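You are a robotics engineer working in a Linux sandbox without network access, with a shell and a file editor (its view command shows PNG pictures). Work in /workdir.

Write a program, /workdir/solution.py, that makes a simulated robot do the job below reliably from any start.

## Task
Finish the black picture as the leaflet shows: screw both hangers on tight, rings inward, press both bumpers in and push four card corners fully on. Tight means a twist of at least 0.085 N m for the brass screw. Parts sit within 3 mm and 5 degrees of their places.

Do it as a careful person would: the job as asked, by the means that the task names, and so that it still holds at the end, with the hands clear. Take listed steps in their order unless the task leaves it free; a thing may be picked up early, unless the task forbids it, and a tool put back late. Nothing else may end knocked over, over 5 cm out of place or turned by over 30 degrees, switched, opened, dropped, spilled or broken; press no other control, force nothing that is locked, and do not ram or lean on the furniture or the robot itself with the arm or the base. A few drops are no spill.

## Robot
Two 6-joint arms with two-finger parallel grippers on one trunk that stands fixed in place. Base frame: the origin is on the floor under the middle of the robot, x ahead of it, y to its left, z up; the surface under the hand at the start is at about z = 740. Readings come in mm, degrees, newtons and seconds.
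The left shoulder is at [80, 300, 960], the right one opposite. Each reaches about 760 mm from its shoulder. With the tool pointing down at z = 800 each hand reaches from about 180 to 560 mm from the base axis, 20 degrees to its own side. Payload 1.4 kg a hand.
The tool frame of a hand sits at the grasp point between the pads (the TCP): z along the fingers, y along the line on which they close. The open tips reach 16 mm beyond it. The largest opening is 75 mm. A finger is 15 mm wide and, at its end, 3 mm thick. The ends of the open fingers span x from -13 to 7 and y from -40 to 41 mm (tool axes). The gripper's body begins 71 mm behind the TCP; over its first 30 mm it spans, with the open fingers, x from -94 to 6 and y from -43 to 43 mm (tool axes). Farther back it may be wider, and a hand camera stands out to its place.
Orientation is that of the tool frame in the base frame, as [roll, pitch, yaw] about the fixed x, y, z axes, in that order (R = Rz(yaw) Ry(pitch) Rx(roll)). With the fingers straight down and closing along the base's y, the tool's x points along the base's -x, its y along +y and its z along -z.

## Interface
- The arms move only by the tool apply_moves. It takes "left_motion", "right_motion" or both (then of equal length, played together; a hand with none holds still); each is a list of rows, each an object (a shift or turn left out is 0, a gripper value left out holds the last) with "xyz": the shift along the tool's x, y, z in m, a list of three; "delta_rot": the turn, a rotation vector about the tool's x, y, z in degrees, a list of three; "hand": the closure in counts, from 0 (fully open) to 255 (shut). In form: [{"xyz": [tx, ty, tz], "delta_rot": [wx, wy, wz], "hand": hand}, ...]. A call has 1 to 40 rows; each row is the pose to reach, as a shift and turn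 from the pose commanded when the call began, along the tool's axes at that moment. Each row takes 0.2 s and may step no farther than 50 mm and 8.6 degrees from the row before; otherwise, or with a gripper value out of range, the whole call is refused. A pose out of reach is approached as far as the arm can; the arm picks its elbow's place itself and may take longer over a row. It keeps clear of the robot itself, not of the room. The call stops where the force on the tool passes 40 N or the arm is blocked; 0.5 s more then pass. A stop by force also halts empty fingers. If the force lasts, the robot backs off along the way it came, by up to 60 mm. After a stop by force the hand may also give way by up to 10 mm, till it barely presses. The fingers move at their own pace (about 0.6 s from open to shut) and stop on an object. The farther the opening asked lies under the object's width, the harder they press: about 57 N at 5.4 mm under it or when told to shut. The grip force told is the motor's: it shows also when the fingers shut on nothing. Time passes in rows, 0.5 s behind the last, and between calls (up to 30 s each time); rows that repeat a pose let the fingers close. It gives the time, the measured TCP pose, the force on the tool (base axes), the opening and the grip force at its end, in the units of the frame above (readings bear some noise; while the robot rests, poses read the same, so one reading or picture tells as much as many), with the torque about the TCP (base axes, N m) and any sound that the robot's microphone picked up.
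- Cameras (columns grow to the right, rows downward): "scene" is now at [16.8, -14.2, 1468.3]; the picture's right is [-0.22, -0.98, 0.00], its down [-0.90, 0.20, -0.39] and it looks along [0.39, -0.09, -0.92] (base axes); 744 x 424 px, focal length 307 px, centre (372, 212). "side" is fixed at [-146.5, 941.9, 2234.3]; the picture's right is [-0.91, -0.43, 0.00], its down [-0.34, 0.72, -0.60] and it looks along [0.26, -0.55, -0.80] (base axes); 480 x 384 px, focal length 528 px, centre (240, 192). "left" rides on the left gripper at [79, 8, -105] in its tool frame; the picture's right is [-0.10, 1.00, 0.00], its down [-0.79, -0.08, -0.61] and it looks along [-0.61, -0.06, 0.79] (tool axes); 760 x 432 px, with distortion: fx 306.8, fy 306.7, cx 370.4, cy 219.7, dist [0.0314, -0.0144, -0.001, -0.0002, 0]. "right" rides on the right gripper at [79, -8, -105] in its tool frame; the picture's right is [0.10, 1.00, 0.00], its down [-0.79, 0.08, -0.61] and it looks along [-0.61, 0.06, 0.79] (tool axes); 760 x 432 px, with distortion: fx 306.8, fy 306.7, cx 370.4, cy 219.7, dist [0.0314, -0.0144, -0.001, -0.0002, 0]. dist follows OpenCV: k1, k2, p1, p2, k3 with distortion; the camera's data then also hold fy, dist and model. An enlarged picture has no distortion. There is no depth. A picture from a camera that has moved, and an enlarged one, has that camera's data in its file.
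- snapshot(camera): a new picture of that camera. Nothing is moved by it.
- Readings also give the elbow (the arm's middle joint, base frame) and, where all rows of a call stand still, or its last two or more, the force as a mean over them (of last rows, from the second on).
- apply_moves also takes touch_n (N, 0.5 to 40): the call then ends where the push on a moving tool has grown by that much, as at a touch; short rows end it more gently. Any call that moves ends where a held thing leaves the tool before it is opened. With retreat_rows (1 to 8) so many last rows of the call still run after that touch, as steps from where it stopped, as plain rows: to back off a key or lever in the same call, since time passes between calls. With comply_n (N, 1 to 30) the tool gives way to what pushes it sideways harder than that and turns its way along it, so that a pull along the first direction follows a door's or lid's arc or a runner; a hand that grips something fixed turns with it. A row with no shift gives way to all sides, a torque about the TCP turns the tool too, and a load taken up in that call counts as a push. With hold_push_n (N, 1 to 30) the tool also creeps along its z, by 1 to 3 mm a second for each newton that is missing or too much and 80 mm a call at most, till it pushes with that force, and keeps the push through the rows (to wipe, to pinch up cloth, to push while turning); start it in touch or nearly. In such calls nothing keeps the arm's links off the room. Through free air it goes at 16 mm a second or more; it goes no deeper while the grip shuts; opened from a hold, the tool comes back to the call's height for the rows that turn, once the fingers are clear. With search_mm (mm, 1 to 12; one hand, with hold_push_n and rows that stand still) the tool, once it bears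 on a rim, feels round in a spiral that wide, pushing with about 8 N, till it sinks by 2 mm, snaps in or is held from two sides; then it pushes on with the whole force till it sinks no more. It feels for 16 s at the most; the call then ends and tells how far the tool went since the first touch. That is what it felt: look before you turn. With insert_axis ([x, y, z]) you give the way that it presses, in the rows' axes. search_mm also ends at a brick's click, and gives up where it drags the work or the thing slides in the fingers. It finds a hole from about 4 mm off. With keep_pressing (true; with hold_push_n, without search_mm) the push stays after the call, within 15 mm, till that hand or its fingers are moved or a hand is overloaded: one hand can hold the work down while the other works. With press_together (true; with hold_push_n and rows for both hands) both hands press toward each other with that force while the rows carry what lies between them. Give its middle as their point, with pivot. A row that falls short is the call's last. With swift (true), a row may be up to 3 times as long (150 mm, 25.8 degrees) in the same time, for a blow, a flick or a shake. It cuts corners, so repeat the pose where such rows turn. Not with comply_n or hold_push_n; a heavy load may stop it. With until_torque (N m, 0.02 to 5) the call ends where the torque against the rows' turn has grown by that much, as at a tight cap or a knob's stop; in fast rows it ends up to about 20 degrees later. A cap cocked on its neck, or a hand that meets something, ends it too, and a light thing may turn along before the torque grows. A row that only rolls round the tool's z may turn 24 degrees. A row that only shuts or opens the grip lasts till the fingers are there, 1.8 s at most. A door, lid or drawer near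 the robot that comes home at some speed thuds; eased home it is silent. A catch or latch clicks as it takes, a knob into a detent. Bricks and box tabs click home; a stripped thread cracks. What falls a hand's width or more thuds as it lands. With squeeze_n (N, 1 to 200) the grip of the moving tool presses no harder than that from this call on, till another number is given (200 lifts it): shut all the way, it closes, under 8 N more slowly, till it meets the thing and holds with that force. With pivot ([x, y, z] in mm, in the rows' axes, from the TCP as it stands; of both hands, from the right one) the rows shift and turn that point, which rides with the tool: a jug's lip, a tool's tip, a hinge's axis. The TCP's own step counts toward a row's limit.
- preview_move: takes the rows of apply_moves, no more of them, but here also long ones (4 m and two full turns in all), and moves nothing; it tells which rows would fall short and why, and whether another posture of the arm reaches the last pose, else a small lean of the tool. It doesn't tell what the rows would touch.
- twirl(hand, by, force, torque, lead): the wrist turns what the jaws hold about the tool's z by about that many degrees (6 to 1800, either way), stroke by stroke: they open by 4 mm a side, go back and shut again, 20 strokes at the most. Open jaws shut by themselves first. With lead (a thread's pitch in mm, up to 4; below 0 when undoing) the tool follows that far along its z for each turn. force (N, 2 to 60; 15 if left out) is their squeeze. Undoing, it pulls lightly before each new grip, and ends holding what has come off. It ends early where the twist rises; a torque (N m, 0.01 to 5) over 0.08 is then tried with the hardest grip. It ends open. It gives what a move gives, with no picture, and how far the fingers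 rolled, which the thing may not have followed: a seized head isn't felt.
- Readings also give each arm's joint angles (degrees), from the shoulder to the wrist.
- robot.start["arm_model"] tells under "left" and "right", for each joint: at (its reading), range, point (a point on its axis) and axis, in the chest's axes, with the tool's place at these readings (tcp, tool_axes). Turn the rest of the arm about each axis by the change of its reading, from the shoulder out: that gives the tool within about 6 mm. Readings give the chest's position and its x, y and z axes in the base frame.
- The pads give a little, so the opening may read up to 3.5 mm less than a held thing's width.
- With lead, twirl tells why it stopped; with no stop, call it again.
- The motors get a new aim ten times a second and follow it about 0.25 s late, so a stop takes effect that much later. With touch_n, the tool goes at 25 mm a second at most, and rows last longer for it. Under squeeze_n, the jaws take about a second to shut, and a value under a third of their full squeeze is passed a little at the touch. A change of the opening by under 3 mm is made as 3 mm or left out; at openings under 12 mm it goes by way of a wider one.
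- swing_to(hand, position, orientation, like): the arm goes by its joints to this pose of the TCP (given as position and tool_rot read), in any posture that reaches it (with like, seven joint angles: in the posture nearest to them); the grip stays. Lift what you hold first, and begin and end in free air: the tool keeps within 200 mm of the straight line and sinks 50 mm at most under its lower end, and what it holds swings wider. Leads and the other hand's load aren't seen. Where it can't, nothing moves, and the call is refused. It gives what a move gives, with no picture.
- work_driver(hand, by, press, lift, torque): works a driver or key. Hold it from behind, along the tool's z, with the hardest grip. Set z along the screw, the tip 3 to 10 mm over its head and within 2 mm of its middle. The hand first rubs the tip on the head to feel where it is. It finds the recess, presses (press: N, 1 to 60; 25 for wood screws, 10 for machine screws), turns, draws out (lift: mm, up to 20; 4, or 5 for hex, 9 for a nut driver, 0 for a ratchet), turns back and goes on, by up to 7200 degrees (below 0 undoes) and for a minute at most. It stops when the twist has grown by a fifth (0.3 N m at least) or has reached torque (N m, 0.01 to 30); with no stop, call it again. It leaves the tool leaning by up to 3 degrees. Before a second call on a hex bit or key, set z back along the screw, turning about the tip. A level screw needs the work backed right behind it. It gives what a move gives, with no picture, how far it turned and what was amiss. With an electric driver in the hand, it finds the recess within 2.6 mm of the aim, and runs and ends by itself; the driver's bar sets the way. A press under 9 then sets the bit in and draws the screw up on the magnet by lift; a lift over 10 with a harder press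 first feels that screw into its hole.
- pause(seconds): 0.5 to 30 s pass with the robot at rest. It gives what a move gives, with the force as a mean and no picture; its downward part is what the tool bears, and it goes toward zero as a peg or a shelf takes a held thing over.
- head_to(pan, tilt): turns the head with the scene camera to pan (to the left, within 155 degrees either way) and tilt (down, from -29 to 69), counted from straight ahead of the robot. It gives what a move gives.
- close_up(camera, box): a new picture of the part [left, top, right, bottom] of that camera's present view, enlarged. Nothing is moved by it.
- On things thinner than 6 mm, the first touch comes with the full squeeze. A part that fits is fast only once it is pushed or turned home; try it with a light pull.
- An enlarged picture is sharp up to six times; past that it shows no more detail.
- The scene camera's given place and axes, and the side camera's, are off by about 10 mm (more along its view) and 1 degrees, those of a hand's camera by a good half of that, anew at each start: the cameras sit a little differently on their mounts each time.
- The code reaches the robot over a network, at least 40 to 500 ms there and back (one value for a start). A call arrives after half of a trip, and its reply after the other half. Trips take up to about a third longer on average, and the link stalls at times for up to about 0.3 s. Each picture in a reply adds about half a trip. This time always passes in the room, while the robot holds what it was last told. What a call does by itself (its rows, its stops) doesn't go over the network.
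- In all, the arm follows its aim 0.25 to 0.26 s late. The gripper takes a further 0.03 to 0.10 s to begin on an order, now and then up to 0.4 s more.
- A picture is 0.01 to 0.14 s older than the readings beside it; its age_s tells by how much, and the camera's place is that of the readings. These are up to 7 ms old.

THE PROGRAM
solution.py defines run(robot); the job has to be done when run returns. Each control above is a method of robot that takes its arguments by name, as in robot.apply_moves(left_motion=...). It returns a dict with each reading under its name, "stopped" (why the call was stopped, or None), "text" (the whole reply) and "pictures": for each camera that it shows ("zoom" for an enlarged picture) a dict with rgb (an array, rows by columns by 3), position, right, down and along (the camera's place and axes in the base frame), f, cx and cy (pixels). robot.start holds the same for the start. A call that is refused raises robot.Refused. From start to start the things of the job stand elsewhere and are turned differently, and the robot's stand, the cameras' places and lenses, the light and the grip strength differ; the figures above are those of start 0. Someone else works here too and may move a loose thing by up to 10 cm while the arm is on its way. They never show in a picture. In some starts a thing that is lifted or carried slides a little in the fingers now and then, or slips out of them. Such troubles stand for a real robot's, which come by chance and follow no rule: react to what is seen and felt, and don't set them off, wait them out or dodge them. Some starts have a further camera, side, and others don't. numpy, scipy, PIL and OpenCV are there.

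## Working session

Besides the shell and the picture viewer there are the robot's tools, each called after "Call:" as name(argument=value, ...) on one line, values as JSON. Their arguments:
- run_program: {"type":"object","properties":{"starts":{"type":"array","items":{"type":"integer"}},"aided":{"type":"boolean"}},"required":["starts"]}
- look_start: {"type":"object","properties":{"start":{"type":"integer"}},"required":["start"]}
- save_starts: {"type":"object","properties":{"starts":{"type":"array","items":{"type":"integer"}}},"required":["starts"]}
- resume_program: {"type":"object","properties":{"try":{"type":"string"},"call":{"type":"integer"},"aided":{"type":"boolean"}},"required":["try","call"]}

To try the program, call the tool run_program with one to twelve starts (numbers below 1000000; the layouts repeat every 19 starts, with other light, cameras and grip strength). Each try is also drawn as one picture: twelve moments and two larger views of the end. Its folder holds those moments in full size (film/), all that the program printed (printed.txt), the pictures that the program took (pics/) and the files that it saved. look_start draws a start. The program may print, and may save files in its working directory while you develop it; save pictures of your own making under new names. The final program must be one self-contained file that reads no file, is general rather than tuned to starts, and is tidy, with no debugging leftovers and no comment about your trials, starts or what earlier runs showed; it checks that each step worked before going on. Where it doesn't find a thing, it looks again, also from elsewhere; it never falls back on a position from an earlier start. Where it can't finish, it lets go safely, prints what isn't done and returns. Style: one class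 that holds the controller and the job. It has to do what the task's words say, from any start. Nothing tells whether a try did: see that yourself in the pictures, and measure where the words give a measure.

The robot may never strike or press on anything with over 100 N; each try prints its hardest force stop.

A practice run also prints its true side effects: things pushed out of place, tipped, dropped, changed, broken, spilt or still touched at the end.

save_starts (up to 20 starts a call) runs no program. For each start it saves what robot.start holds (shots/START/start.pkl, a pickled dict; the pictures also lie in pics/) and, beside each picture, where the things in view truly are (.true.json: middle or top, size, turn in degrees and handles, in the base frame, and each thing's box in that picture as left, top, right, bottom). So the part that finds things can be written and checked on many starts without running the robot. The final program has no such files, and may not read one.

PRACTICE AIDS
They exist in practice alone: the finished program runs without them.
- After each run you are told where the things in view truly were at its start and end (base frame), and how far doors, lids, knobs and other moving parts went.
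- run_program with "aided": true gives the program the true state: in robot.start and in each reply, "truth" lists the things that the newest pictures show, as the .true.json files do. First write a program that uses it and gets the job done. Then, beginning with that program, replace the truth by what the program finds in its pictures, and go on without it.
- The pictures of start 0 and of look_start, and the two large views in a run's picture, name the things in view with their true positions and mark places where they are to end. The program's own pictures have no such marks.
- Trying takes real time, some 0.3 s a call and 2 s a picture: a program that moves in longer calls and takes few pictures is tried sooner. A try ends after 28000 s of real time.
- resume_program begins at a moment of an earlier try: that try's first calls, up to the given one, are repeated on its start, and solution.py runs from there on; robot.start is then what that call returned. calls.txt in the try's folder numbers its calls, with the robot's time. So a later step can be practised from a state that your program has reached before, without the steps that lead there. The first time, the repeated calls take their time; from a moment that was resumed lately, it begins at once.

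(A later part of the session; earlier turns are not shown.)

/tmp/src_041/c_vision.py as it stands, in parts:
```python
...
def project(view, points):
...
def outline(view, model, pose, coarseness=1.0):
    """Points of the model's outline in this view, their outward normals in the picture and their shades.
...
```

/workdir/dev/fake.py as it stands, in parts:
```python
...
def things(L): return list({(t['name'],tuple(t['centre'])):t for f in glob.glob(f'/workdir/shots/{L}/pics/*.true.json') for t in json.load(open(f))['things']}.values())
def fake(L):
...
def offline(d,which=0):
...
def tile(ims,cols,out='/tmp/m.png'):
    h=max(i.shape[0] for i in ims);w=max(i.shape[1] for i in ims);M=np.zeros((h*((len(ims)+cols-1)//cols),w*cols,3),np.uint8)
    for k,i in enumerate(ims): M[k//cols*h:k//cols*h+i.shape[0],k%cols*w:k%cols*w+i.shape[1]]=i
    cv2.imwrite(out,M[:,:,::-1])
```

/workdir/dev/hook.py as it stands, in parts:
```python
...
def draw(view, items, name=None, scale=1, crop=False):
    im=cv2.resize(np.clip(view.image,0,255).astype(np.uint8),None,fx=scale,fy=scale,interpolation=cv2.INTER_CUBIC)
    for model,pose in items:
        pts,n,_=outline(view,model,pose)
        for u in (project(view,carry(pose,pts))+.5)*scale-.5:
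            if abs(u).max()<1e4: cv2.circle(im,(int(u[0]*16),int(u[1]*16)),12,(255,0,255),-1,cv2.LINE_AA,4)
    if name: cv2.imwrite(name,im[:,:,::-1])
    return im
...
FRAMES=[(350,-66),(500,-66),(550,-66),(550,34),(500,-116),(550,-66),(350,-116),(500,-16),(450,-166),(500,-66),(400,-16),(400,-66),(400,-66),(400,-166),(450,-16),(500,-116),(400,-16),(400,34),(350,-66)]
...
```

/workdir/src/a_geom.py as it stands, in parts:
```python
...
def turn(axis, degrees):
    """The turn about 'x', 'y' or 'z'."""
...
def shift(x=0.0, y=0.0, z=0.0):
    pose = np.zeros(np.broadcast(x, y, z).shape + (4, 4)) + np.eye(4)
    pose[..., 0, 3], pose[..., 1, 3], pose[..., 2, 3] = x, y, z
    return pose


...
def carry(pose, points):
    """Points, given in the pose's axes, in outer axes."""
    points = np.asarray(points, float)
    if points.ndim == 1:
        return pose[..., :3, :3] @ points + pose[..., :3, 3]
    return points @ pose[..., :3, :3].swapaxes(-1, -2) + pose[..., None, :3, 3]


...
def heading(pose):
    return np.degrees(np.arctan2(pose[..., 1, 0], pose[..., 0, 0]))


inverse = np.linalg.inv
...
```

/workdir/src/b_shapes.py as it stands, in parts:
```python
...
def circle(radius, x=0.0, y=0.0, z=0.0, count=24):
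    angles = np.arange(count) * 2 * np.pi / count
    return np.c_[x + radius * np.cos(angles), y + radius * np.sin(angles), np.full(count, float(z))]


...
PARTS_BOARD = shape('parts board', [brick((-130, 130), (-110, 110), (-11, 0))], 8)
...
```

```bash
cd /workdir && cat src/d_motion.py dev/fake.py dev/hook.py
```

```text
class PictureFitter:
    """The robot's controller and the job."""

    def __init__(self, robot):
        self.robot = robot
        self.reply = robot.start
        self.arms = [self.new_arm('right', -1), self.new_arm('left', 1)]
        self.lenses = dict(robot.start['pictures'])
        self.boxes = {}
        self.parts = []
        self.let_downs = []
        self.upset = False
        self.picture = None
        self.scene_pose = None
        self.random = np.random.default_rng(0)
        self.take_in(robot.start)

    # ------------------------------------------------------------ readings

    def new_arm(self, name, side):
        picture = self.robot.start['pictures'].get(name) or self.robot.snapshot(camera=name)['pictures'][name]
        read = self.read_pose(name)
        return Record(name=name, side=side, mount=inverse(read) @ self.given_pose(picture),
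                      faults=FAULT_MEAN.copy(), sightings=[], finger_sighting=None, calibrated=False,
                      aim=arm_joints(side, read), slack=np.zeros(6), stiction=STICTION.copy(), held=None, grip=None,
                      weight=0.0, pressing=np.zeros(6))

    @staticmethod
    def given_pose(picture):
        return pose_of(picture['position'], np.c_[picture['right'], picture['down'], picture['along']])

    def read_pose(self, name):
        axes = Rotation.from_euler('xyz', self.reply[name + '_tool_rot'], degrees=True).as_matrix()
        return pose_of(self.reply[name + '_position'], axes)

    def take_in(self, reply):
        self.reply = reply
        for arm in self.arms:
            arm.joints = arm_joints(arm.side, self.read_pose(arm.name))
            arm.opening = reply[arm.name + '_grip_width']
            arm.force = np.array(reply[arm.name + '_contact_force'])

    def other(self, arm):
        return self.arms[arm is self.arms[0]]

    def tool(self, arm, joints=None, faults=None, slack=0.0):
        """Where the tool truly is at these joint readings, by default the present ones."""
        faults = arm.faults if faults is None else faults
        joints, slack, pressing = (arm.joints, arm.slack[0], arm.pressing) if joints is None else (joints, slack, 0.0)
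        true = joints + joint_errors(arm.side, faults, joints, slack, self.burden(arm, joints) + pressing)
        return foot_pose(arm.side, faults) @ arm_frames(arm.side, true)[0]

    def camera(self, arm):
        """The true pose of the hand's camera in tool axes."""
        return arm.mount @ twist(arm.faults[MOUNT])

    def joints_for(self, arm, tool):
        """The joint readings at which the tool truly has this pose."""
        true = arm_joints(arm.side, inverse(foot_pose(arm.side, arm.faults)) @ tool)
        rough = true - joint_errors(arm.side, arm.faults, true)
        return true - joint_errors(arm.side, arm.faults, rough, 0.0, self.burden(arm, rough))

    # ------------------------------------------------------------ free space

    def set_box(self, name, pose, low, high):
        low, high = np.array(low, float), np.array(high, float)
        self.boxes[name] = (inverse(pose @ shift(*(low + high) / 2)), (high - low) / 2)

    @staticmethod
    def box_distance(box, points):
        beyond = np.abs(points @ box[0][:3, :3].T + box[0][:3, 3]) - box[1]
        outside = np.maximum(beyond, 0)
        deepest = np.maximum(np.maximum(beyond[..., 0], beyond[..., 1]), beyond[..., 2])
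        return np.sqrt(np.einsum('...i,...i', outside, outside)) + np.minimum(deepest, 0)

    @staticmethod
    def limit_margin(joints):
        return np.minimum(joints - JOINT_LOW, JOINT_HIGH - joints).min(-1)

    def spheres(self, arm, joints, opening=None):
        """Centres and radii of spheres over the hand, the wrist and, as the last seven, the forearm."""
        tool, _, elbow, wrist = arm_frames(arm.side, joints + joint_errors(arm.side, arm.faults, joints))
        hand = hand_spheres(arm.side, arm.opening if opening is None else opening)
        motors = np.array([(0, 0, 0, 48), (45, 0, -35, 38), (55, 0, -WRIST, 42)])
        forearm = np.linspace(elbow, wrist[..., :3, 3], 7, endpoint=False, axis=-2)
        centres = np.concatenate([carry(tool, hand[:, :3]), carry(wrist, motors[:, :3]), forearm], -2)
        return centres, np.r_[hand[:, 3], motors[:, 3], 55, 50, np.full(5, 42)]

    def obstacles(self, ignore=()):
        """The boxes round everything known, but for the named things."""
        boxes = [box for name, box in self.boxes.items() if name not in ignore]
        for part in self.parts:
            if part.name not in ignore and part.pose is not None and not any(arm.held is part for arm in self.arms):
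                for points in filter(len, (part.model.pieces[0], np.vstack([np.zeros((0, 3))] + part.model.pieces[1:]))):
                    axes = part.pose @ RING_PLANE if part.model is HANGER and len(points) > 8 else part.pose
                    local = carry(inverse(axes) @ part.pose, points)
                    boxes.append((inverse(axes @ shift(*(local.min(0) + local.max(0)) / 2)), np.ptp(local, axis=0) / 2))
        return boxes

    def clearance(self, arm, joints, opening=None, ignore=(), loaded=False, fine=False):
        """For each row of joints, how far the arm keeps from everything known; below 0 it doesn't fit.

        For fine work, the fingertips' distances count several times.
        """
        joints = np.atleast_2d(joints)
        result = np.full(len(joints), -99.0)
        valid = np.flatnonzero(self.limit_margin(joints) > 0)
        if len(valid) == 0:
            return result
        joints = joints[valid]
        centres, radii = self.spheres(arm, joints, opening)
        room = (self.box_distance(SHELF, centres) - radii).min(1)
        _, shoulder, elbow, _ = arm_frames(arm.side, joints)
        bulk = np.flatnonzero(radii[:-7] > 9)
        for point in [shoulder - (0, 0, 55), *np.linspace(shoulder, elbow, 5)]:
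            room = np.minimum(room, (norm(centres[:, bulk] - point[:, None]) - radii[bulk] - 48).min(1))
        bulk = np.flatnonzero(radii > 9)
        for point, radius in zip(*self.spheres(self.other(arm), self.other(arm).joints)):
            if radius > 25:
                room = np.minimum(room, (norm(centres[:, bulk] - point) - radii[bulk] - radius - 45).min(1))
        centres = carry(foot_pose(arm.side, arm.faults), centres)
        if loaded and arm.held:
            load = arm.held.model.few
            centres = np.concatenate([centres, carry(self.tool(arm, joints) @ arm.grip, load)], 1)
            radii = np.r_[radii, np.ones(len(load))]
        gain = np.clip(20 / radii, 1, 8) if fine else 1
        for box in self.obstacles(ignore):
            near = np.flatnonzero(self.box_distance(box, centres[:, [0, 46, 52, 58, -1]]).min(1) < 170)
            if len(near):
                room[near] = np.minimum(room[near], ((self.box_distance(box, centres[near]) - radii) * gain).min(1))
        result[valid] = room
        return result

    def in_sight(self, eyes, point, ignore=(), margin=3):
        """Which of the eyes see the point past everything known."""
        line = np.linspace(point + 12 * unit(eyes - point), eyes, 40, axis=-2)
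        boxes = [SHELF] + [box for name, box in self.boxes.items() if name not in ignore]
        return np.min([self.box_distance(box, line).min(-1) for box in boxes], 0) > margin

    def plan_path(self, arm, goal):
        """Joint waypoints from here to the goal that keep well clear of everything known."""
        ends = np.clip([arm.joints, goal], JOINT_LOW + 0.1, JOINT_HIGH - 0.1)
        end_tools = self.tool(arm, ends)
        end_room = self.clearance(arm, ends, loaded=True)
        random = np.random.default_rng(0)
        for margin, count in ((18, 60), (12, 200), (5, 400)):
            margin += 0 if arm.calibrated else 25
            lifted = self.joints_for(arm, shift(z=np.array([25.0, 60, 120]))[:, None] @ end_tools).reshape(-1, 6)
            drawn = self.joints_for(arm, end_tools @ shift(z=np.array([-40.0, -100]))[:, None]).reshape(-1, 6)
            between = ends[0] + (ends[1] - ends[0]) * random.random((count, 6))
            between += random.normal((0, -12, 0, 0, 0, 0), (15, 25, 30, 30, 20, 20), (count, 6)) * random.random((count, 1))
            nodes = np.vstack([lifted, drawn, between])
            free = (self.limit_margin(nodes) > 2) & (self.clearance(arm, nodes, loaded=True) > margin)
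            nodes = np.vstack([ends, nodes[free]])
            cost = norm((nodes[:, None] - nodes) * (1.3, 1.2, 1, 1, 1, 1)) + 5
            cost[np.diag_indices(len(nodes))] = 0
            passed = set()
            for _ in range(400):
                before = dijkstra(cost, indices=0, return_predecessors=True)[1]
                route = [1]
                while route[0] > 0:
                    route.insert(0, before[route[0]])
                if route[0] < 0:
                    break
                legs = [leg for leg in zip(route, route[1:]) if leg not in passed]
                if not legs:
                    return nodes[route]
                a, b = legs[-1]
                leg = np.linspace(nodes[a], nodes[b], int(cost[a, b] / 2.5) + 2)
                away = norm(self.tool(arm, leg)[:, None, :3, 3] - end_tools[:, :3, 3])
                wanted = np.minimum(margin, (end_room - 1.5 + 0.12 * away).min(1))
                if (self.clearance(arm, leg, loaded=True) >= wanted).all():
                    passed.add((a, b))
                else:
                    cost[a, b] = cost[b, a] = 0
        return None

    # ------------------------------------------------------------ moving

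    def send(self, arm, aims, opening=None, **options):
        """Plays joint aims as rows. Tells whether they all ran."""
        aims = np.vstack([arm.aim, np.clip(aims, JOINT_LOW + 0.3, JOINT_HIGH - 0.3)])
        poses = arm_frames(arm.side, aims)[0]
        counts = 1 + (norm(gap(poses[1:], poses[:-1]).reshape(-1, 2, 3)) / LONGEST_ROW).max(1).astype(int)
        aims = np.vstack([np.linspace(a, b, count + 1)[1:] for a, b, count in zip(aims, aims[1:], counts)])
        for first in range(0, len(aims), 40):
            batch = aims[first:first + 40]
            poses = inverse(arm_frames(arm.side, arm.aim)[0]) @ arm_frames(arm.side, batch)[0]
            rows = [{'xyz': (step[:3] / 1000).tolist(), 'delta_rot': step[3:].tolist()}
                    for step in gap(poses, np.eye(4)).round(4)]
            if opening is not None:
                rows[0]['hand'] = round(255 * (1 - opening / FULL_OPENING))
            self.take_in(self.robot.apply_moves(**{arm.name + '_motion': rows}, **options))
            if self.reply['stopped'] or 'out of reach' in self.reply['text']:
                arm.aim, arm.slack, arm.pressing = arm.joints, np.zeros(6), np.zeros(6)
                return False
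            arm.aim = batch[-1]
        return True

    def rows_along(self, arm, waypoints, stride):
        """Joint rows along the waypoints that start and end gently, stride mm apart at the most."""
        fine = np.vstack([np.linspace(a, b, 30) for a, b in zip(waypoints, waypoints[1:])])
        poses = arm_frames(arm.side, fine)[0]
        steps = gap(poses[1:], poses[:-1])
        spent = np.r_[0, np.cumsum(np.maximum(norm(steps[:, :3]) / stride, norm(steps[:, 3:]) / min(7, stride / 2)))]
        ease = min(0.4, spent[-1] / 4)
        marks = np.linspace(ease, spent[-1] - ease, int(np.ceil(spent[-1] - 2 * ease)) + 1)
        marks = np.r_[marks, spent[-1]] if spent[-1] > 1 else spent[-1:]
        return np.array([np.interp(marks, spent, column) for column in fine.T]).T

    @staticmethod
    def burden(arm, joints):
        """The joint torques that bear the load in the hand."""
        if not arm.weight:
            return np.zeros(6)
        return force_torques(arm.side, joints, carry(arm.grip, arm.held.model.middle), (0, 0, arm.weight))

    def droop(self, arm, joints):
        """By how much the joints must aim beyond their place to bear the load in the hand."""
        return self.burden(arm, joints) / STIFFNESS

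    def push(self, arm, tool, point, force, stride=10.0, hold=0):
        """Aims the joints so that the tool, were it at this pose, would press with the force at its point."""
        joints = self.joints_for(arm, tool)
        arm.pressing = force_torques(arm.side, joints, point, np.array(force, float))
        aim = joints + self.droop(arm, joints) + arm.pressing * (1 / STIFFNESS + np.r_[0, arm.faults[SAG], 0])
        return self.send(arm, np.vstack([self.rows_along(arm, [arm.aim, aim], stride)] + [aim] * hold))

    def follow(self, arm, rows, opening=None, learn=1.0):
        """Takes the joints through the rows, aiming ahead of each joint by its friction.

        Learn is the share of the lag at the end that later aims make up for: none where the way may end in a touch.
        """
        slacks, slack, before = [], arm.slack, arm.joints
        for row in rows:
            slack, before = np.where(np.abs(row - before) > 0.015, np.sign(row - before), slack), row
            slacks.append(slack)
        aims = rows + np.array(slacks) * arm.stiction + self.droop(arm, rows)
        lead_in = self.rows_along(arm, [arm.aim, aims[0]], 40)[:-1]
        reversed_by, arm.pressing = slack - arm.slack, np.zeros(6)
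        if not self.send(arm, np.vstack([lead_in, aims, aims[-1], aims[-1]]), opening):
            return False
        arm.slack = slack
        lag = rows[-1] - arm.joints
        if np.abs(lag).max() < 3:
            arm.stiction = np.clip(arm.stiction + 0.03 * learn * np.clip(lag, -0.4, 0.4) * reversed_by, 0.08, 0.8)
            arm.aim = arm.aim + learn * (arm.joints + slack * arm.stiction + self.droop(arm, arm.joints) - arm.aim)
        return True

    def travel(self, arm, goal, opening=None):
        """Goes to the joint goal by a free way."""
        path = self.plan_path(arm, goal)
        return path is not None and self.follow(arm, self.rows_along(arm, path, 36 if arm.held else 42), opening)

    def glide(self, arm, *tools, stride=12.0, opening=None, learn=1.0):
        """Goes in straight lines through the tool poses."""
        tools = [self.tool(arm), *tools]
        poses = [stepped(a, gap(b, a) * share) for a, b in zip(tools, tools[1:]) for share in (0.25, 0.5, 0.75, 1)]
        path = np.vstack([arm.joints, self.joints_for(arm, np.array(poses))])
        return self.follow(arm, self.rows_along(arm, path, stride), opening, learn)

    def swoop(self, arm, tool, point, height, learn):
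        """Comes down to that height over the tool pose, turning a little about the point so that no joint sticks."""
        end = shift(z=height) @ tool
        out = unit(arm_frames(arm.side, arm.joints)[3][:3, 3] * (1, 1, 0) - (80, 300 * arm.side, 0))
        twists = [np.r_[0, 0, 12, 2 * out + pitch * np.cross((0, 0, 1), out) + (0, 0, 2)] for pitch in (1, -1)]
        starts = np.array([stepped(tool @ shift(*point), step) for step in twists]) @ shift(*-point)
        turns = np.abs(self.joints_for(arm, starts) - self.joints_for(arm, tool))[:, 1:4].min(1)
        return self.glide(arm, starts[turns.argmax()], end, stride=2.2, learn=learn)

    def settle(self, arm, tool, point, tolerance, weights=(1, 1, 0.4)):
        """Nudges the tool until its point (tool axes) is where it would be at the given pose. Gives the error left."""
        goal, weights = tool @ shift(*point), np.r_[weights, 0.25, 0.25, 0.25]
        for attempt in range(20):
            error = gap(goal, self.tool(arm) @ shift(*point)) * weights
            if max(norm(error[:3]), 1.5 * norm(error[3:])) < tolerance * (1 + attempt / 16) or attempt == 19:
                return norm(error[:3])
            poses = self.tool(arm, arm.joints + np.vstack([np.zeros(6), 0.1 * np.eye(6)])) @ shift(*point)
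            slopes = (gap(poses[1:], poses[0]) * weights * 10).T
            aim = arm.aim + 0.8 * np.linalg.solve(slopes.T @ slopes + 0.08 * np.eye(6), slopes.T @ error)
            if np.abs(aim - arm.joints - self.droop(arm, arm.joints)).max() > 2.5:
                return norm(error[:3])
            self.send(arm, np.array([aim, aim]))

    def nudge(self, arm, step, stride=2.5):
        """Shifts the aim by a small step from where it is."""
        change = self.joints_for(arm, shift(*step) @ self.tool(arm)) - self.joints_for(arm, self.tool(arm))
        return self.send(arm, self.rows_along(arm, [arm.aim, arm.aim + change], stride))

    def set_jaws(self, arm, opening, squeeze=200.0):
        self.send(arm, np.array([arm.aim] * 2), min(opening, FULL_OPENING), squeeze_n=squeeze)

    def park(self, arm):
        """Folds the arm away, out of the scene camera's view and the other arm's way."""
        rest = np.array([52.0 * arm.side, -22, 112, 84, 0, -20 * arm.side])
        return np.abs(arm.joints - rest).max() < 4 or self.travel(arm, rest) or self.travel(arm, rest)

import glob,json,pickle,time,sys
exec(''.join(open(f).read() for f in sorted(glob.glob('/workdir/src/[a-y]_*.py')))+open('/workdir/dev/hook.py').read())
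def things(L): return list({(t['name'],tuple(t['centre'])):t for f in glob.glob(f'/workdir/shots/{L}/pics/*.true.json') for t in json.load(open(f))['things']}.values())
def fake(L):
    R=Record(start=pickle.load(open(f'/workdir/shots/{L}/start.pkl','rb')),n=0);job=PictureFitter(R);T={t['name']:t for t in things(L)}
    job.picture=shift(*FRAMES[L],824);self=job
    for a in job.arms: a.joints=a.aim=np.array([52.0*a.side,-22,112,84,0,-20*a.side]);a.calibrated=True
    self.set_box('table', shift(z=TABLE_Z), (0, -1500, -60), (1500, 1500, 0))
    self.set_box('picture', self.picture, (*-PICTURE_HALF, -PICTURE_THICKNESS), (*PICTURE_HALF, 0))
    self.set_box('cradle', self.picture, (-139, -22, -84), (139, 22, -10))
    self.set_box('cradle across', self.picture, (-22, -114, -84), (22, 114, -10))
    d=T['electric cross screwdriver'];D=shift(*d['centre'][:2],757)@turn('z',d['yaw']+90)
    job.driver=Record(name='driver',model=DRIVER,pose=D);B=D@shift(-85,30,-6);c=T.get('corner board') or dict(centre=np.mean([t['centre'] for t in things(L) if 'protector' in t['name']],0),yaw=T['corner protector']['yaw']+90);job.boards=[B,shift(*c['centre'][:2],751)@turn('z',c['yaw']+90)]
    for m,p in zip((PARTS_BOARD,CORNER_BOARD),job.boards): self.set_box(m.name,p,m.points.min(0),m.points.max(0))
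    self.set_box('rack', self.boards[0], (-21, -94, 0), (9, 79, 7))
    self.set_box('fence', self.picture, (-600, -900, -200), (800, -590, 800))
    l=T.get('hanger leaflet');LP=shift(*l['centre'][:2],740)@turn('z',l['yaw']+90)@shift(-78) if l else job.picture@shift(240,0,-84)
    self.set_box('leaflet', LP @ LEAFLET_LEAN, (-4, -220, 0), (60, 220, 308))
    self.set_box('block', D@shift(z=-6), BLOCK.points.min(0), BLOCK.points.max(0))
    self.set_box('driver', D, (-26, -24, 60), (26, 24, 222))
    true_parts(job,L)
    return job
def loadpic(f):
    p=json.load(open(f[:-4]+'.json'));p['rgb']=cv2.imread(f)[:,:,::-1].copy();return p
def offline(d,which=0):
    S=sorted(glob.glob(f'/workdir/runs/{d}/state_*.pkl'),key=lambda f:int(f.split('_')[-1][:-4]))
    job=PictureFitter.__new__(PictureFitter);job.robot=Record(n=0,clock=0);job.__dict__.update(pickle.load(open(S[which] if which<=0 else f'/workdir/runs/{d}/state_{which}.pkl','rb')))
    M={m.name:m for m in globals().values() if isinstance(m,Record) and hasattr(m,'pieces')}
    for p in job.parts+[job.driver]+getattr(job,'slots',[]):
        if hasattr(p,'model'): p.model=M[p.model.name]
    for a in job.arms: a.__dict__.setdefault('pressing',np.zeros(6))
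    V=pickle.load(open(f'/workdir/runs/{d}/views.pkl','rb'))
    F=sorted(glob.glob(f"/workdir/runs/{d}/pics/*.png"),key=lambda f:int(f.split('/')[-1].split('_')[0]))[-len(V):]
    def get(i):
        v=view_of(loadpic(F[i]),V[i]['pose'].copy());v.info=V[i];v.index=1000+i;T=V[i]['tool']
        if T is not None:
            hide(v,[carry(T,p) for p in [(FINGER+(0,V[i]['opening']/2,0))*(1,s,1) for s in (1,-1)]+[PALM]],2)
            a=[a for a in job.arms if a.name==V[i]['arm']][0];a.joints=job.joints_for(a,T)
        return v
    get.n=len(V);return job,get
def tile(ims,cols,out='/tmp/m.png'):
    h=max(i.shape[0] for i in ims);w=max(i.shape[1] for i in ims);M=np.zeros((h*((len(ims)+cols-1)//cols),w*cols,3),np.uint8)
    for k,i in enumerate(ims): M[k//cols*h:k//cols*h+i.shape[0],k%cols*w:k%cols*w+i.shape[1]]=i
    cv2.imwrite(out,M[:,:,::-1])


import sys, time, pickle, traceback
np.set_printoptions(precision=2, suppress=True, linewidth=220)
class Spy:
    def __init__(s, robot):
        s._r = robot; s.start = robot.start; s.Refused = robot.Refused; s.n = 0; s.truth = {}; s.clock = robot.start.get('clock', 0); s.things = robot.start.get('truth', [])
    def __getattr__(s, name):
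        f = getattr(s._r, name)
        def g(**k):
            r = f(**k); s.n += 1; s.clock = r.get('clock', s.clock)
            if r.get('truth'): s.things = r['truth']
            if name not in ('snapshot', 'close_up'):
                for l in r['text'].split('\n'):
                    if 'stops so far' not in l and not l.startswith(('left_', 'right_', 'clock', 'chest', 'head', 'left joints', 'right joints')): print(f'   >> #{s.n}', l[:260])
            return r
        return g
VIEWS = []
_look = PictureFitter.look
def look(self, arm=None, points=None):
    v = _look(self, arm, points); v.index = len(VIEWS)
    VIEWS.append(dict(call=self.robot.n, arm=arm and arm.name, pose=v.pose.copy(), tool=self.tool(arm) if arm else None, opening=arm and arm.opening, by=sys._getframe(1).f_code.co_name, fits=[]))
    return v
PictureFitter.look = look
MOVES = []
_send = PictureFitter.send
def send(self, arm, aims, *a, **k):
    j0, a0 = arm.joints, arm.aim; r = _send(self, arm, aims, *a, **k)
    MOVES.append(dict(call=self.robot.n, side=arm.side, j0=j0, a0=a0, aims=aims, j1=arm.joints, raw=self.reply.get(arm.name + '_joint angles'), by=sys._getframe(2).f_code.co_name)); return r
PictureFitter.send = send
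def state(job):
    return {k: v for k, v in job.__dict__.items() if k not in ('robot', 'reply')}
def checkpoint(job, tag=''):
    pickle.dump(state(job), open(f'state_{job.robot.n}.pkl', 'wb')); print(f'== checkpoint {tag} call {job.robot.n} t={job.robot.clock}')
def tell(job, *names):
    for t in job.robot.things:
        if any(n in t['name'] for n in names): print('   truth', t['name'], t['centre'], t.get('yaw'), t.get('tilt'), t.get('now', ''), t.get('axis', ''))
def run(robot):
    out = sys.stdout; sys.stdout = open('out.txt', 'w', buffering=1); t0 = time.time()
    spy = Spy(robot)
    try: experiment(spy)
    except Exception: traceback.print_exc(file=sys.stdout); print('EXC', file=out)
    print('wall', time.time() - t0, 'cpu', time.process_time(), 'views', len(VIEWS))
    pickle.dump(VIEWS, open('views.pkl', 'wb')); pickle.dump(MOVES, open('moves.pkl', 'wb'))
def draw(view, items, name=None, scale=1, crop=False):
    im=cv2.resize(np.clip(view.image,0,255).astype(np.uint8),None,fx=scale,fy=scale,interpolation=cv2.INTER_CUBIC)
    for model,pose in items:
        pts,n,_=outline(view,model,pose)
        for u in (project(view,carry(pose,pts))+.5)*scale-.5:
            if abs(u).max()<1e4: cv2.circle(im,(int(u[0]*16),int(u[1]*16)),12,(255,0,255),-1,cv2.LINE_AA,4)
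    if name: cv2.imwrite(name,im[:,:,::-1])
    return im
_align = align
def align(view, model, *a, **k):
    f = _align(view, model, *a, **k)
    if getattr(view, 'index', 1e9) < len(VIEWS): VIEWS[view.index]['fits'].append((model.name, inverse(view.pose) @ f.pose, f.score))
    return f
def resume(robot, path, call=None):
    job = PictureFitter.__new__(PictureFitter); job.robot = robot
    job.__dict__.update(pickle.load(open('/workdir/runs/' + path, 'rb')))
    M = {m.name: m for m in globals().values() if isinstance(m, Record) and hasattr(m, 'pieces')}
    for p in job.parts + [job.driver]:
        if hasattr(p, 'model'): p.model = M[p.model.name]
    for a in job.arms: a.__dict__.setdefault('weight', 0)
    job.__dict__.setdefault('random',np.random.default_rng(0))
    robot.n = call or int(path.split('_')[-1][:-4])
    job.take_in(robot.pause(seconds=0.5))
    return job
def report(job,arm):
    print(arm.name,'faults',arm.faults,'stiction',arm.stiction)
    for s in arm.sightings: print('   ',s.joints,gap(job.tool(arm,s.joints,None,s.slack)@job.camera(arm)@s.seen,s.place))
    if arm.finger_sighting: print('   fingers',gap(job.camera(arm)@arm.finger_sighting.seen,np.eye(4)))
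KINDS={'corner protector':CORNER,'strap hanger':HANGER,'brass screw':SCREW,'wall bumper':BUMPER}
FRAMES=[(350,-66),(500,-66),(550,-66),(550,34),(500,-116),(550,-66),(350,-116),(500,-16),(450,-166),(500,-66),(400,-16),(400,-66),(400,-66),(400,-166),(450,-16),(500,-116),(400,-16),(400,34),(350,-66)]
def true_parts(job,layout,things=None):
    import glob,json
    G=job.picture@inverse(shift(*FRAMES[layout],824));job.gauge=G
    T=things or {(t['name'],tuple(t['centre'])):t for f in glob.glob(f'/workdir/shots/{layout}/pics/*.true.json') for t in json.load(open(f))['things']}.values()
    job.parts=[]
    for t in sorted(T,key=lambda t:(t['name'],t['centre'])):
        if t['name'] in KINDS:
            m=KINDS[t['name']];R=turn('z',t['yaw'])@turn('y',0 if m is CORNER else t['tilt'])
            p=shift(*t['centre'])@R@shift(*{'corner':(0,0,-3.5),'hanger':(-10,0,-11.3),'screw':(0,0,-8),'bumper':(0,0,-7.8)}[m.name])
            job.parts.append(Record(name=f'{m.name} {sum(q.model is m for q in job.parts)}',model=m,pose=G@p,done=False,setbacks=0,relays=0))
    return {p.name:p for p in job.parts}
def truth(job,*names):
    F=(inverse(job.gauge)@job.picture)[:3,3]
    for t in job.robot.things:
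        if any(n in t['name'] for n in names) and norm(t['centre'][:2]-F[:2])<190: print('   TRUTH',t['name'][-12:],t['centre']-F,t.get('yaw'),t.get('tilt'),t.get('now',''),t.get('axis',''),t['pivot']-F if 'pivot' in t else '')
NAMES={v.name:k for k,v in KINDS.items()}
MID={'corner':(0,0,3.5),'hanger':(10,0,11.3),'screw':(0,0,8),'bumper':(0,0,7.8)}
def frame_of(job):
    t=[t for t in job.robot.things if 'black picture' in t['name']]
    if t: job.F=shift(*t[0]['centre'][:2],824)@turn('z',(t[0]['yaw']+45)%90-45)
    return getattr(job,'F',None)
def true_offset(job,part):
    if not job.robot.things: return
    F=frame_of(job);goal=carry(part.seat,MID[part.model.name]);T=[t for t in job.robot.things if t['name']==NAMES[part.model.name]]
    if T and F is not None:
        t=min(T,key=lambda t:norm(carry(inverse(F),t['centre'])-goal));print('      TRUE',carry(inverse(F),t['centre'])-goal,'yaw',t['yaw'],'tilt',t['tilt']);return 1
def truth(job,*names):
    F=frame_of(job)
    for t in job.robot.things:
        if F is not None and any(n in t['name'] for n in names) and norm(t['centre'][:2]-F[:2,3])<190: print('      TRUTH',t['name'][-12:],carry(inverse(F),t.get('pivot',t['centre'])),t.get('yaw'),t.get('tilt'),t.get('now',''),t.get('axis',''))
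def where(job,arm,T,pt,tag=''):
    print('  ',tag,'err',gap(job.tool(arm)@shift(*pt),T@shift(*pt)),'F',arm.force,'w',arm.opening,'#',job.robot.n)
```

```bash
cd /workdir && cat src/i_find.py && ls runs | tail -20 && grep -nE "^STEP|^[a-z ]+: |Error|finished" runs/042_start59/out.txt
```

```text
    # ------------------------------------------------------------ finding the loose parts

    def box_corners(self, box):
        return carry(inverse(box[0]), brick(*np.c_[-box[1], box[1]]))

    def mask_room(self, view):
        """Hides the arms and the tall things in the view."""
        tall = [SHELF] + [box for name, box in self.boxes.items() if name in ('leaflet', 'driver', 'block')]
        pieces = [self.box_corners(box) for box in tall]
        for arm in self.arms:
            _, shoulder, elbow, _ = arm_frames(arm.side, arm.joints)
            if norm(view.pose[:3, 3] - self.tool(arm)[:3, 3]) > 160:
                balls = np.vstack([np.c_[self.spheres(arm, arm.joints)], beads(shoulder - (0, 0, 50), elbow, 7, 45)])
                pieces += [ball[:3] + circle(ball[3] + 4) @ view.pose[:3, :3].T for ball in balls]
        for piece in pieces:
            piece = np.linspace(piece[:, None], piece, 9).reshape(-1, 3) if len(piece) == 8 else piece
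            ahead = carry(inverse(view.pose), piece)[:, 2] > 25
            hide(view, [piece[ahead]] if ahead.sum() > 2 else [])
        return view

    def level_under(self, points):
        """The height of what a part would rest on at these places."""
        levels = np.full(np.shape(points)[:-1], TABLE_Z)
        for name in ('parts board', 'corner board', 'rack', 'block', 'picture'):
            top = self.box_corners(self.boxes[name])[1::2, 2].mean()
            levels[self.box_distance(self.boxes[name], points * (1, 1, 0) + (0, 0, top - 2)) < 0] = top
        return levels

    def footings(self, view, pixel, model):
        """The places at which the part could stand to show at the pixel."""
        places, around = [], np.vstack([np.zeros(3), circle(0.4 * model.radius + 2, count=6)])
        line = np.vstack([on_level(view, pixel, z) for z in np.arange(TABLE_Z, PICTURE_Z + 30, 4)])
        for level in np.unique(self.level_under(line[:, None] + around)):
            middle = on_level(view, pixel, level + 0.45 * model.radius + 2)[0]
            if level in self.level_under(middle + around) and self.in_sight(view.pose[:3, 3], middle, ('fence',), -6):
                places.append(shift(*middle[:2], level))
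        return places

    @staticmethod
    def shows_stem(view, pose):
        """Whether a bumper on end has its stem up; its other end is smooth."""
        middle = carry(pose, (0, 0, 10.8)) + (0, 0, 5.3)
        near = aimed_view(view, middle, np.clip(5.3 * unit(view.pose[:3, 3] - middle)[2] - 1.5, 1.3, 2.9), 0.4)
        shade = np.log(blur(near.image.mean(2), 0.8) + 8)
        ramp = np.c_[np.indices(shade.shape).reshape(2, -1).T, np.ones(shade.size)]
        return np.std(shade.ravel() - ramp @ np.linalg.pinv(ramp) @ shade.ravel()) > 0.05

    def identify(self, view, model, pixel, guess=None):
        """The best fit of the part near the pixel, posed like the guess or resting in any way."""
        best, cases = Record(score=0.0), [] if guess is None else [(guess[None], -0.06)]
        for (rank, rest), place in itertools.product(enumerate(model.rests), self.footings(view, pixel, model)):
            yaws = np.arange(0.0, 360 / len(model.alike) if abs(rest[2, 2]) > 0.99 else 360, 12 if model.radius > 15 else 20)
            cases.append((place @ turn('z', yaws) @ rest, 0.08 if rank and model.alike is ROUND else 0))
        reach, level = (0.8 * model.radius, 7) if guess is None else (17, 1.5)
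        for poses, handicap in cases:
            for rough, start in search(view, model, poses, reach, model.pitch / 2, 2, level):
                if rough < max(0.25, 0.6 * best.score):
                    continue
                fit = align(view, model, start, spread(2, 2, 2 / level, 2, 2, 6), self.reaches(view, model, start))
                agreement, colour = likeness(view, model, fit.pose)
                fit.model, fit.score = model, 0.35 * fit.score * fit.seen + 0.65 * agreement - handicap
                fit.score -= 2 * norm(np.clip(tints(colour), *model.tints) - tints(colour))
                if model is BUMPER and abs(start[2, 2]) > 0.95 and unit((view.pose - start)[:3, 3])[2] > 0.6:
                    fit.score += max(handicap, 0) - 0.35 * (self.shows_stem(view, fit.pose) != (start[2, 2] < 0))
                best = max(best, fit, key=lambda fit: fit.score)
        return best

    @staticmethod
    def busy_spots(view):
        """The pixels round which edges run many ways."""
        grain = norm(on_level(view, np.array(view.hidden.shape[::-1]) / 2, BOARD_Z) - view.pose[:3, 3])[0] / view.focal[0]
        field = edge_field(view.image, 5.0) * (view.hidden == 0)
        size, real, imaginary = np.moveaxis(blur(np.dstack([abs(field), field.real, field.imag]), 4 / grain), -1, 0)
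        busy = size - np.hypot(real, imaginary)
        peaks = (busy == cv2.dilate(busy, np.ones((int(18 / grain),) * 2))) & (busy > 0.22) & (view.hidden == 0)
        return np.argwhere(peaks)[np.argsort(-busy[peaks]), ::-1].astype(float)[:14]

    def spot(self, view, models):
        """Fits of the models to whatever stands out in the view and is not known."""
        fits = []
        for pixel in self.busy_spots(self.mask_parts(self.mask_room(view))):
            for model in models:
                fit = self.identify(view, model, pixel)
                if fit.score > model.sure - 0.15:
                    print('   spot', model.name, fit.pose[:3, 3], fit.pose[2, 2].round(2), round(fit.score, 2), 'v', view.index)  # DEV
                    fits.append(fit)
                if fit.score > 0.75:
                    break
        return fits

    def claim(self, fits, allowance):
        """Gives the best of the fits to the parts whose places aren't known."""
        for fit in sorted(fits, key=lambda fit: -fit.score):
            model, middle = fit.model, carry(fit.pose, fit.model.middle)
            doubt = 0.1 * sum(norm(middle - place) < 12 for place in self.let_downs)
            taken = any(norm(middle - carry(part.pose, part.model.middle)) < 0.55 * (model.radius + part.model.radius)
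                        for part in self.parts if part.pose is not None and {model.name, part.model.name} != {'hanger', 'screw'})
            missing = [part for part in self.parts if part.model is model and part.pose is None]
            if missing and not taken and fit.score - doubt > model.sure - allowance:
                min(missing, key=lambda part: norm(part.hint - middle)).pose = fit.pose

    def scan(self, parts, by_hand=False):
        """Looks for the parts round their hints with the scene camera, and then with the hands' where that can't see."""
        models = [model for model in (SCREW, BUMPER, HANGER, CORNER) if any(part.model is model for part in parts)]
        radius = max(model.radius for model in models)
        places = carry(self.picture, brick(np.arange(-260, 221, 20), np.arange(-560, 521, 20), (0,)))
        places[:, 2] = self.level_under(places) + 8
        chance = sum(np.exp(-(norm((places - part.hint)[:, :2]) / 170)**2) for part in parts if part.pose is None)
        unseen, fits = np.ones(len(places), bool), []
        for hand_held, reach in ((False, 55 + 1.8 * radius), (True, 60 + radius))[:1 + by_hand]:
            untried = unseen & (hand_held | self.in_sight(np.broadcast_to(self.scene_pose[:3, 3], places.shape), places, margin=0))
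            for _ in range(9):
                wanted = [model for model in models if any(part.model is model and part.pose is None for part in parts)]
                gain = (norm(places[:, None] - places[untried]) < 1.1 * reach) @ (chance * untried)[untried]
                if not wanted or gain.max() < 0.5:
                    break
                centre = places[gain.argmax()]
                untried &= norm(places - centre) > 0.7 * reach
                arm = self.peer(centre, (230.0, 280.0)) if hand_held else None
                if hand_held and not arm:
                    continue
                view = self.look(arm, centre + brick((-reach, reach), (-reach, reach), (0,)))
                fits += self.spot(view, wanted)
                self.claim(fits, 0)
                shown = in_view(view, project(view, places[:, None] + circle(radius, count=6))).all(1)
                unseen &= ~(shown & self.in_sight(np.broadcast_to(view.pose[:3, 3], places.shape), places, margin=0))
                untried &= unseen
            self.claim(fits, 0.15)

    def peer(self, point, distances):
        """Takes a hand's camera to where it looks down on the point. Gives the arm, or None."""
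        for arm in sorted(self.arms, key=lambda arm: -arm.side * point[1]):
            self.park(self.other(arm))
            joints, cameras = self.viewpoints(arm, point, distances, 18)
            if len(joints) and self.travel(arm, joints[(300 * cameras[:, 2, 2] + self.effort(arm, joints)).argmin()], FULL_OPENING):
                return arm
        return None

036_start8
037_start8
038_start0
038_start17
038_start2
038_start8
039_start17
039_start8
040_start17
040_start6
040_start7
040_start8
041_start39
041_start40
041_start41
041_start8
042_start42
042_start48
042_start58
042_start59
23:STEP draw_picture cradle # 38 81.0
31:STEP mount_hanger left screw # 73 124.0
94:STEP mount_hanger right screw # 173 256.7
99:right screw: the fingers do not get to the hanger
105:STEP mount_hanger right screw # 186 274.0
110:right screw: the fingers do not get to the hanger
116:STEP mount_hanger right screw # 198 289.0
121:right screw: the fingers do not get to the hanger
127:STEP mount_hanger right screw # 211 305.0
132:right screw: the fingers do not get to the hanger
138:STEP mount_hanger right screw # 225 322.1
143:right screw: the fingers do not get to the hanger
149:STEP mount_hanger right screw # 238 338.2
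154:right screw: the fingers do not get to the hanger
160:STEP tighten left screw # 251 354.1
202:STEP tighten right screw # 299 440.6
203:right screw: the screw is not in its hole
211:STEP tighten right screw # 319 481.3
216:right screw: the fingers do not get to the hanger
222:STEP tighten right screw # 332 496.3
227:right screw: the fingers do not get to the hanger
269:    raise RuntimeError(trouble)
270:RuntimeError: the fingers do not get to the hanger
276:    try: experiment(spy)
279:    try: job.run()
288:    if job.troubles>=MAXT: raise KeyError('too many troubles')
290:KeyError: 'too many troubles'
```

```bash
cd /workdir && cat > dev/t60.py <<'E'
exec(open('/workdir/dev/fake.py').read())
import os
for d in sorted(os.listdir('runs'))[-30:]:
    try:
        job,get=offline(d,0)
    except Exception as e: continue
    L=int(d.split('start')[1].split('_')[0])%19
    T={t['name']:t for t in things(L)}
    G=job.picture@inverse(shift(*FRAMES[L],824))
    names=[n for n in T if 'board' in n]
    out=[]
    for n in names:
        b=job.boards['corner' in n]
        out.append((n,(inverse(G)@b)[:3,3].round(1)-T[n]['centre'],T[n].get('size'),round(heading(inverse(G)@b),1),T[n]['yaw']))
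    print(d,L,out)
E
python3 dev/t60.py | cut -c1-260
```

```text
033_start17 17 [('hanger board', array([ 4.7, -3.4,  2.2]), [220.0, 260.0, 17.0], np.float64(0.2), -90.0)]
033_start4 4 [('corner board', array([1.9, 0.7, 5.5]), [220.0, 240.0, 11.0], np.float64(0.9), -89.0), ('hanger board', array([ 5.4, -4.8,  2.7]), [220.0, 260.0, 17.0], np.float64(-0.0), -90.0)]
034_start12 12 [('hanger board', array([ 4.1, -4. ,  2.8]), [220.0, 260.0, 17.0], np.float64(0.0), -90.0), ('corner board', array([ 0.2, -0.6,  5.5]), [220.0, 240.0, 11.0], np.float64(-5.9), -96.0)]
034_start2 2 [('corner board', array([2.1, 1.4, 4.9]), [220.0, 240.0, 11.0], np.float64(0.7), -89.0), ('hanger board', array([ 5.5, -3.7,  3.1]), [220.0, 260.0, 17.0], np.float64(-0.9), -91.0)]
034_start4 4 [('corner board', array([1.7, 0.7, 5.5]), [220.0, 240.0, 11.0], np.float64(0.9), -89.0), ('hanger board', array([ 5.4, -4.7,  2.8]), [220.0, 260.0, 17.0], np.float64(-0.0), -90.0)]
034_start8 8 [('hanger board', array([ 5.1, -5.6,  2.4]), [220.0, 260.0, 17.0], np.float64(-0.1), -90.0), ('corner board', array([0.4, 0.3, 6. ]), [220.0, 240.0, 11.0], np.float64(4.6), -85.0)]
035_start0 0 [('corner board', array([0.3, 0. , 6.1]), [220.0, 240.0, 11.0], np.float64(-4.4), -95.0)]
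035_start14 14 [('hanger board', array([ 4.9, -3.2,  2.4]), [220.0, 260.0, 17.0], np.float64(-1.0), -91.0), ('corner board', array([1.3, 1. , 4.7]), [220.0, 240.0, 11.0], np.float64(2.9), -87.0)]
035_start17 17 [('hanger board', array([ 4.7, -3.4,  2.2]), [220.0, 260.0, 17.0], np.float64(0.2), -90.0)]
035_start8 8 [('hanger board', array([ 5.1, -5.6,  2.5]), [220.0, 260.0, 17.0], np.float64(-0.1), -90.0), ('corner board', array([ 0.7, -0.4,  5.7]), [220.0, 240.0, 11.0], np.float64(4.7), -85.0)]
040_start17 17 [('hanger board', array([ 4.7, -3.4,  2.1]), [220.0, 260.0, 17.0], np.float64(0.2), -90.0)]
040_start6 6 [('hanger board', array([ 3.2, -4.7,  2.4]), [220.0, 260.0, 17.0], np.float64(-0.1), -90.0), ('corner board', array([0.3, 0.5, 6.5]), [220.0, 240.0, 11.0], np.float64(1.4), -89.0)]
040_start7 7 [('corner board', array([2.3, 0. , 5. ]), [220.0, 240.0, 11.0], np.float64(-8.8), -99.0), ('hanger board', array([ 5.7, -3.5,  2.4]), [220.0, 260.0, 17.0], np.float64(0.0), -90.0)]
040_start8 8 [('hanger board', array([ 5.1, -5.6,  2.5]), [220.0, 260.0, 17.0], np.float64(-0.1), -90.0), ('corner board', array([0.3, 0.3, 6.1]), [220.0, 240.0, 11.0], np.float64(4.7), -85.0)]
041_start39 1 [('corner board', array([0.9, 0.7, 4.7]), [220.0, 240.0, 11.0], np.float64(-1.9), -92.0), ('hanger board', array([ 5.9, -4.1,  2.9]), [220.0, 260.0, 17.0], np.float64(-6.1), -96.0)]
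041_start40 2 [('corner board', array([1.2, 0.1, 5.5]), [220.0, 240.0, 11.0], np.float64(0.8), -89.0), ('hanger board', array([-1. , -4. ,  2.3]), [220.0, 260.0, 17.0], np.float64(-1.0), -91.0)]
041_start41 3 [('corner board', array([2.1, 0. , 5. ]), [220.0, 240.0, 11.0], np.float64(2.2), -88.0), ('hanger board', array([ 6.5, -2.9,  2.2]), [220.0, 260.0, 17.0], np.float64(0.0), -90.0)]
041_start8 8 [('hanger board', array([ 5.1, -5.6,  2.5]), [220.0, 260.0, 17.0], np.float64(-0.1), -90.0), ('corner board', array([0.4, 0.3, 6. ]), [220.0, 240.0, 11.0], np.float64(4.6), -85.0)]
042_start42 4 [('corner board', array([ 0.9, -1. ,  5. ]), [220.0, 240.0, 11.0], np.float64(0.9), -89.0), ('hanger board', array([ 5.4, -4.6,  2.4]), [220.0, 260.0, 17.0], np.float64(-0.0), -90.0)]
042_start48 10 [('corner board', array([ 0.6, -1.2,  5.1]), [220.0, 240.0, 11.0], np.float64(-5.0), -95.0), ('hanger board', array([ 4. , -2.7,  2. ]), [220.0, 260.0, 17.0], np.float64(-4.7), -94.0)]
042_start58 1 [('corner board', array([ 0.5, -1.2,  4.7]), [220.0, 240.0, 11.0], np.float64(-1.5), -92.0), ('hanger board', array([ 0.7, -1.8,  2.3]), [220.0, 260.0, 17.0], np.float64(-7.2), -96.0)]
042_start59 2 [('corner board', array([-0.6, -0.8,  5.4]), [220.0, 240.0, 11.0], np.float64(0.5), -89.0), ('hanger board', array([ 5.8, -0.8,  2.5]), [220.0, 260.0, 17.0], np.float64(-0.9), -91.0)]
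```

```bash
cd /workdir && cat > dev/t61.py <<'E'
exec(open('/workdir/dev/fake.py').read())
ims=[]
for d,L in (('042_start42',4),('042_start59',2)):
    job,get=offline(d,0)
    T={t['name']:t for t in things(L)};G=job.picture@inverse(shift(*FRAMES[L],824))
    print(T['hanger board'])
    for i in range(6):
        v=get(i)
        if any(f[0]=='parts board' for f in v.info['fits']) and i>0:
            v.pose=job.scene_pose
            t=T['hanger board'];P=G@shift(*t['centre'][:2],751)@turn('z',t['yaw']+90)
            im=draw(v,[(PARTS_BOARD,job.boards[0])],scale=1.5)
            pts,n,_=outline(v,PARTS_BOARD,P)
            for u in (project(v,carry(P,pts))+.5)*1.5-.5: cv2.circle(im,(int(u[0]),int(u[1])),1,(0,255,0),-1)
            ims.append(im[:,150:-150])
tile(ims,2)
E
python3 dev/t61.py
```

```text
{'name': 'hanger board', 'centre': [495.0, -431.0, 748.0], 'size': [220.0, 260.0, 17.0], 'yaw': -90.0, 'tilt': 0, 'foot_top_z': [740.0, 757.0], 'box': [-27, 214, 58, 287]}
{'name': 'hanger board', 'centre': [531.0, -387.0, 748.0], 'size': [220.0, 260.0, 17.0], 'yaw': -91.0, 'tilt': 0, 'foot_top_z': [740.0, 757.0], 'box': [-27, 192, 108, 309]}
```

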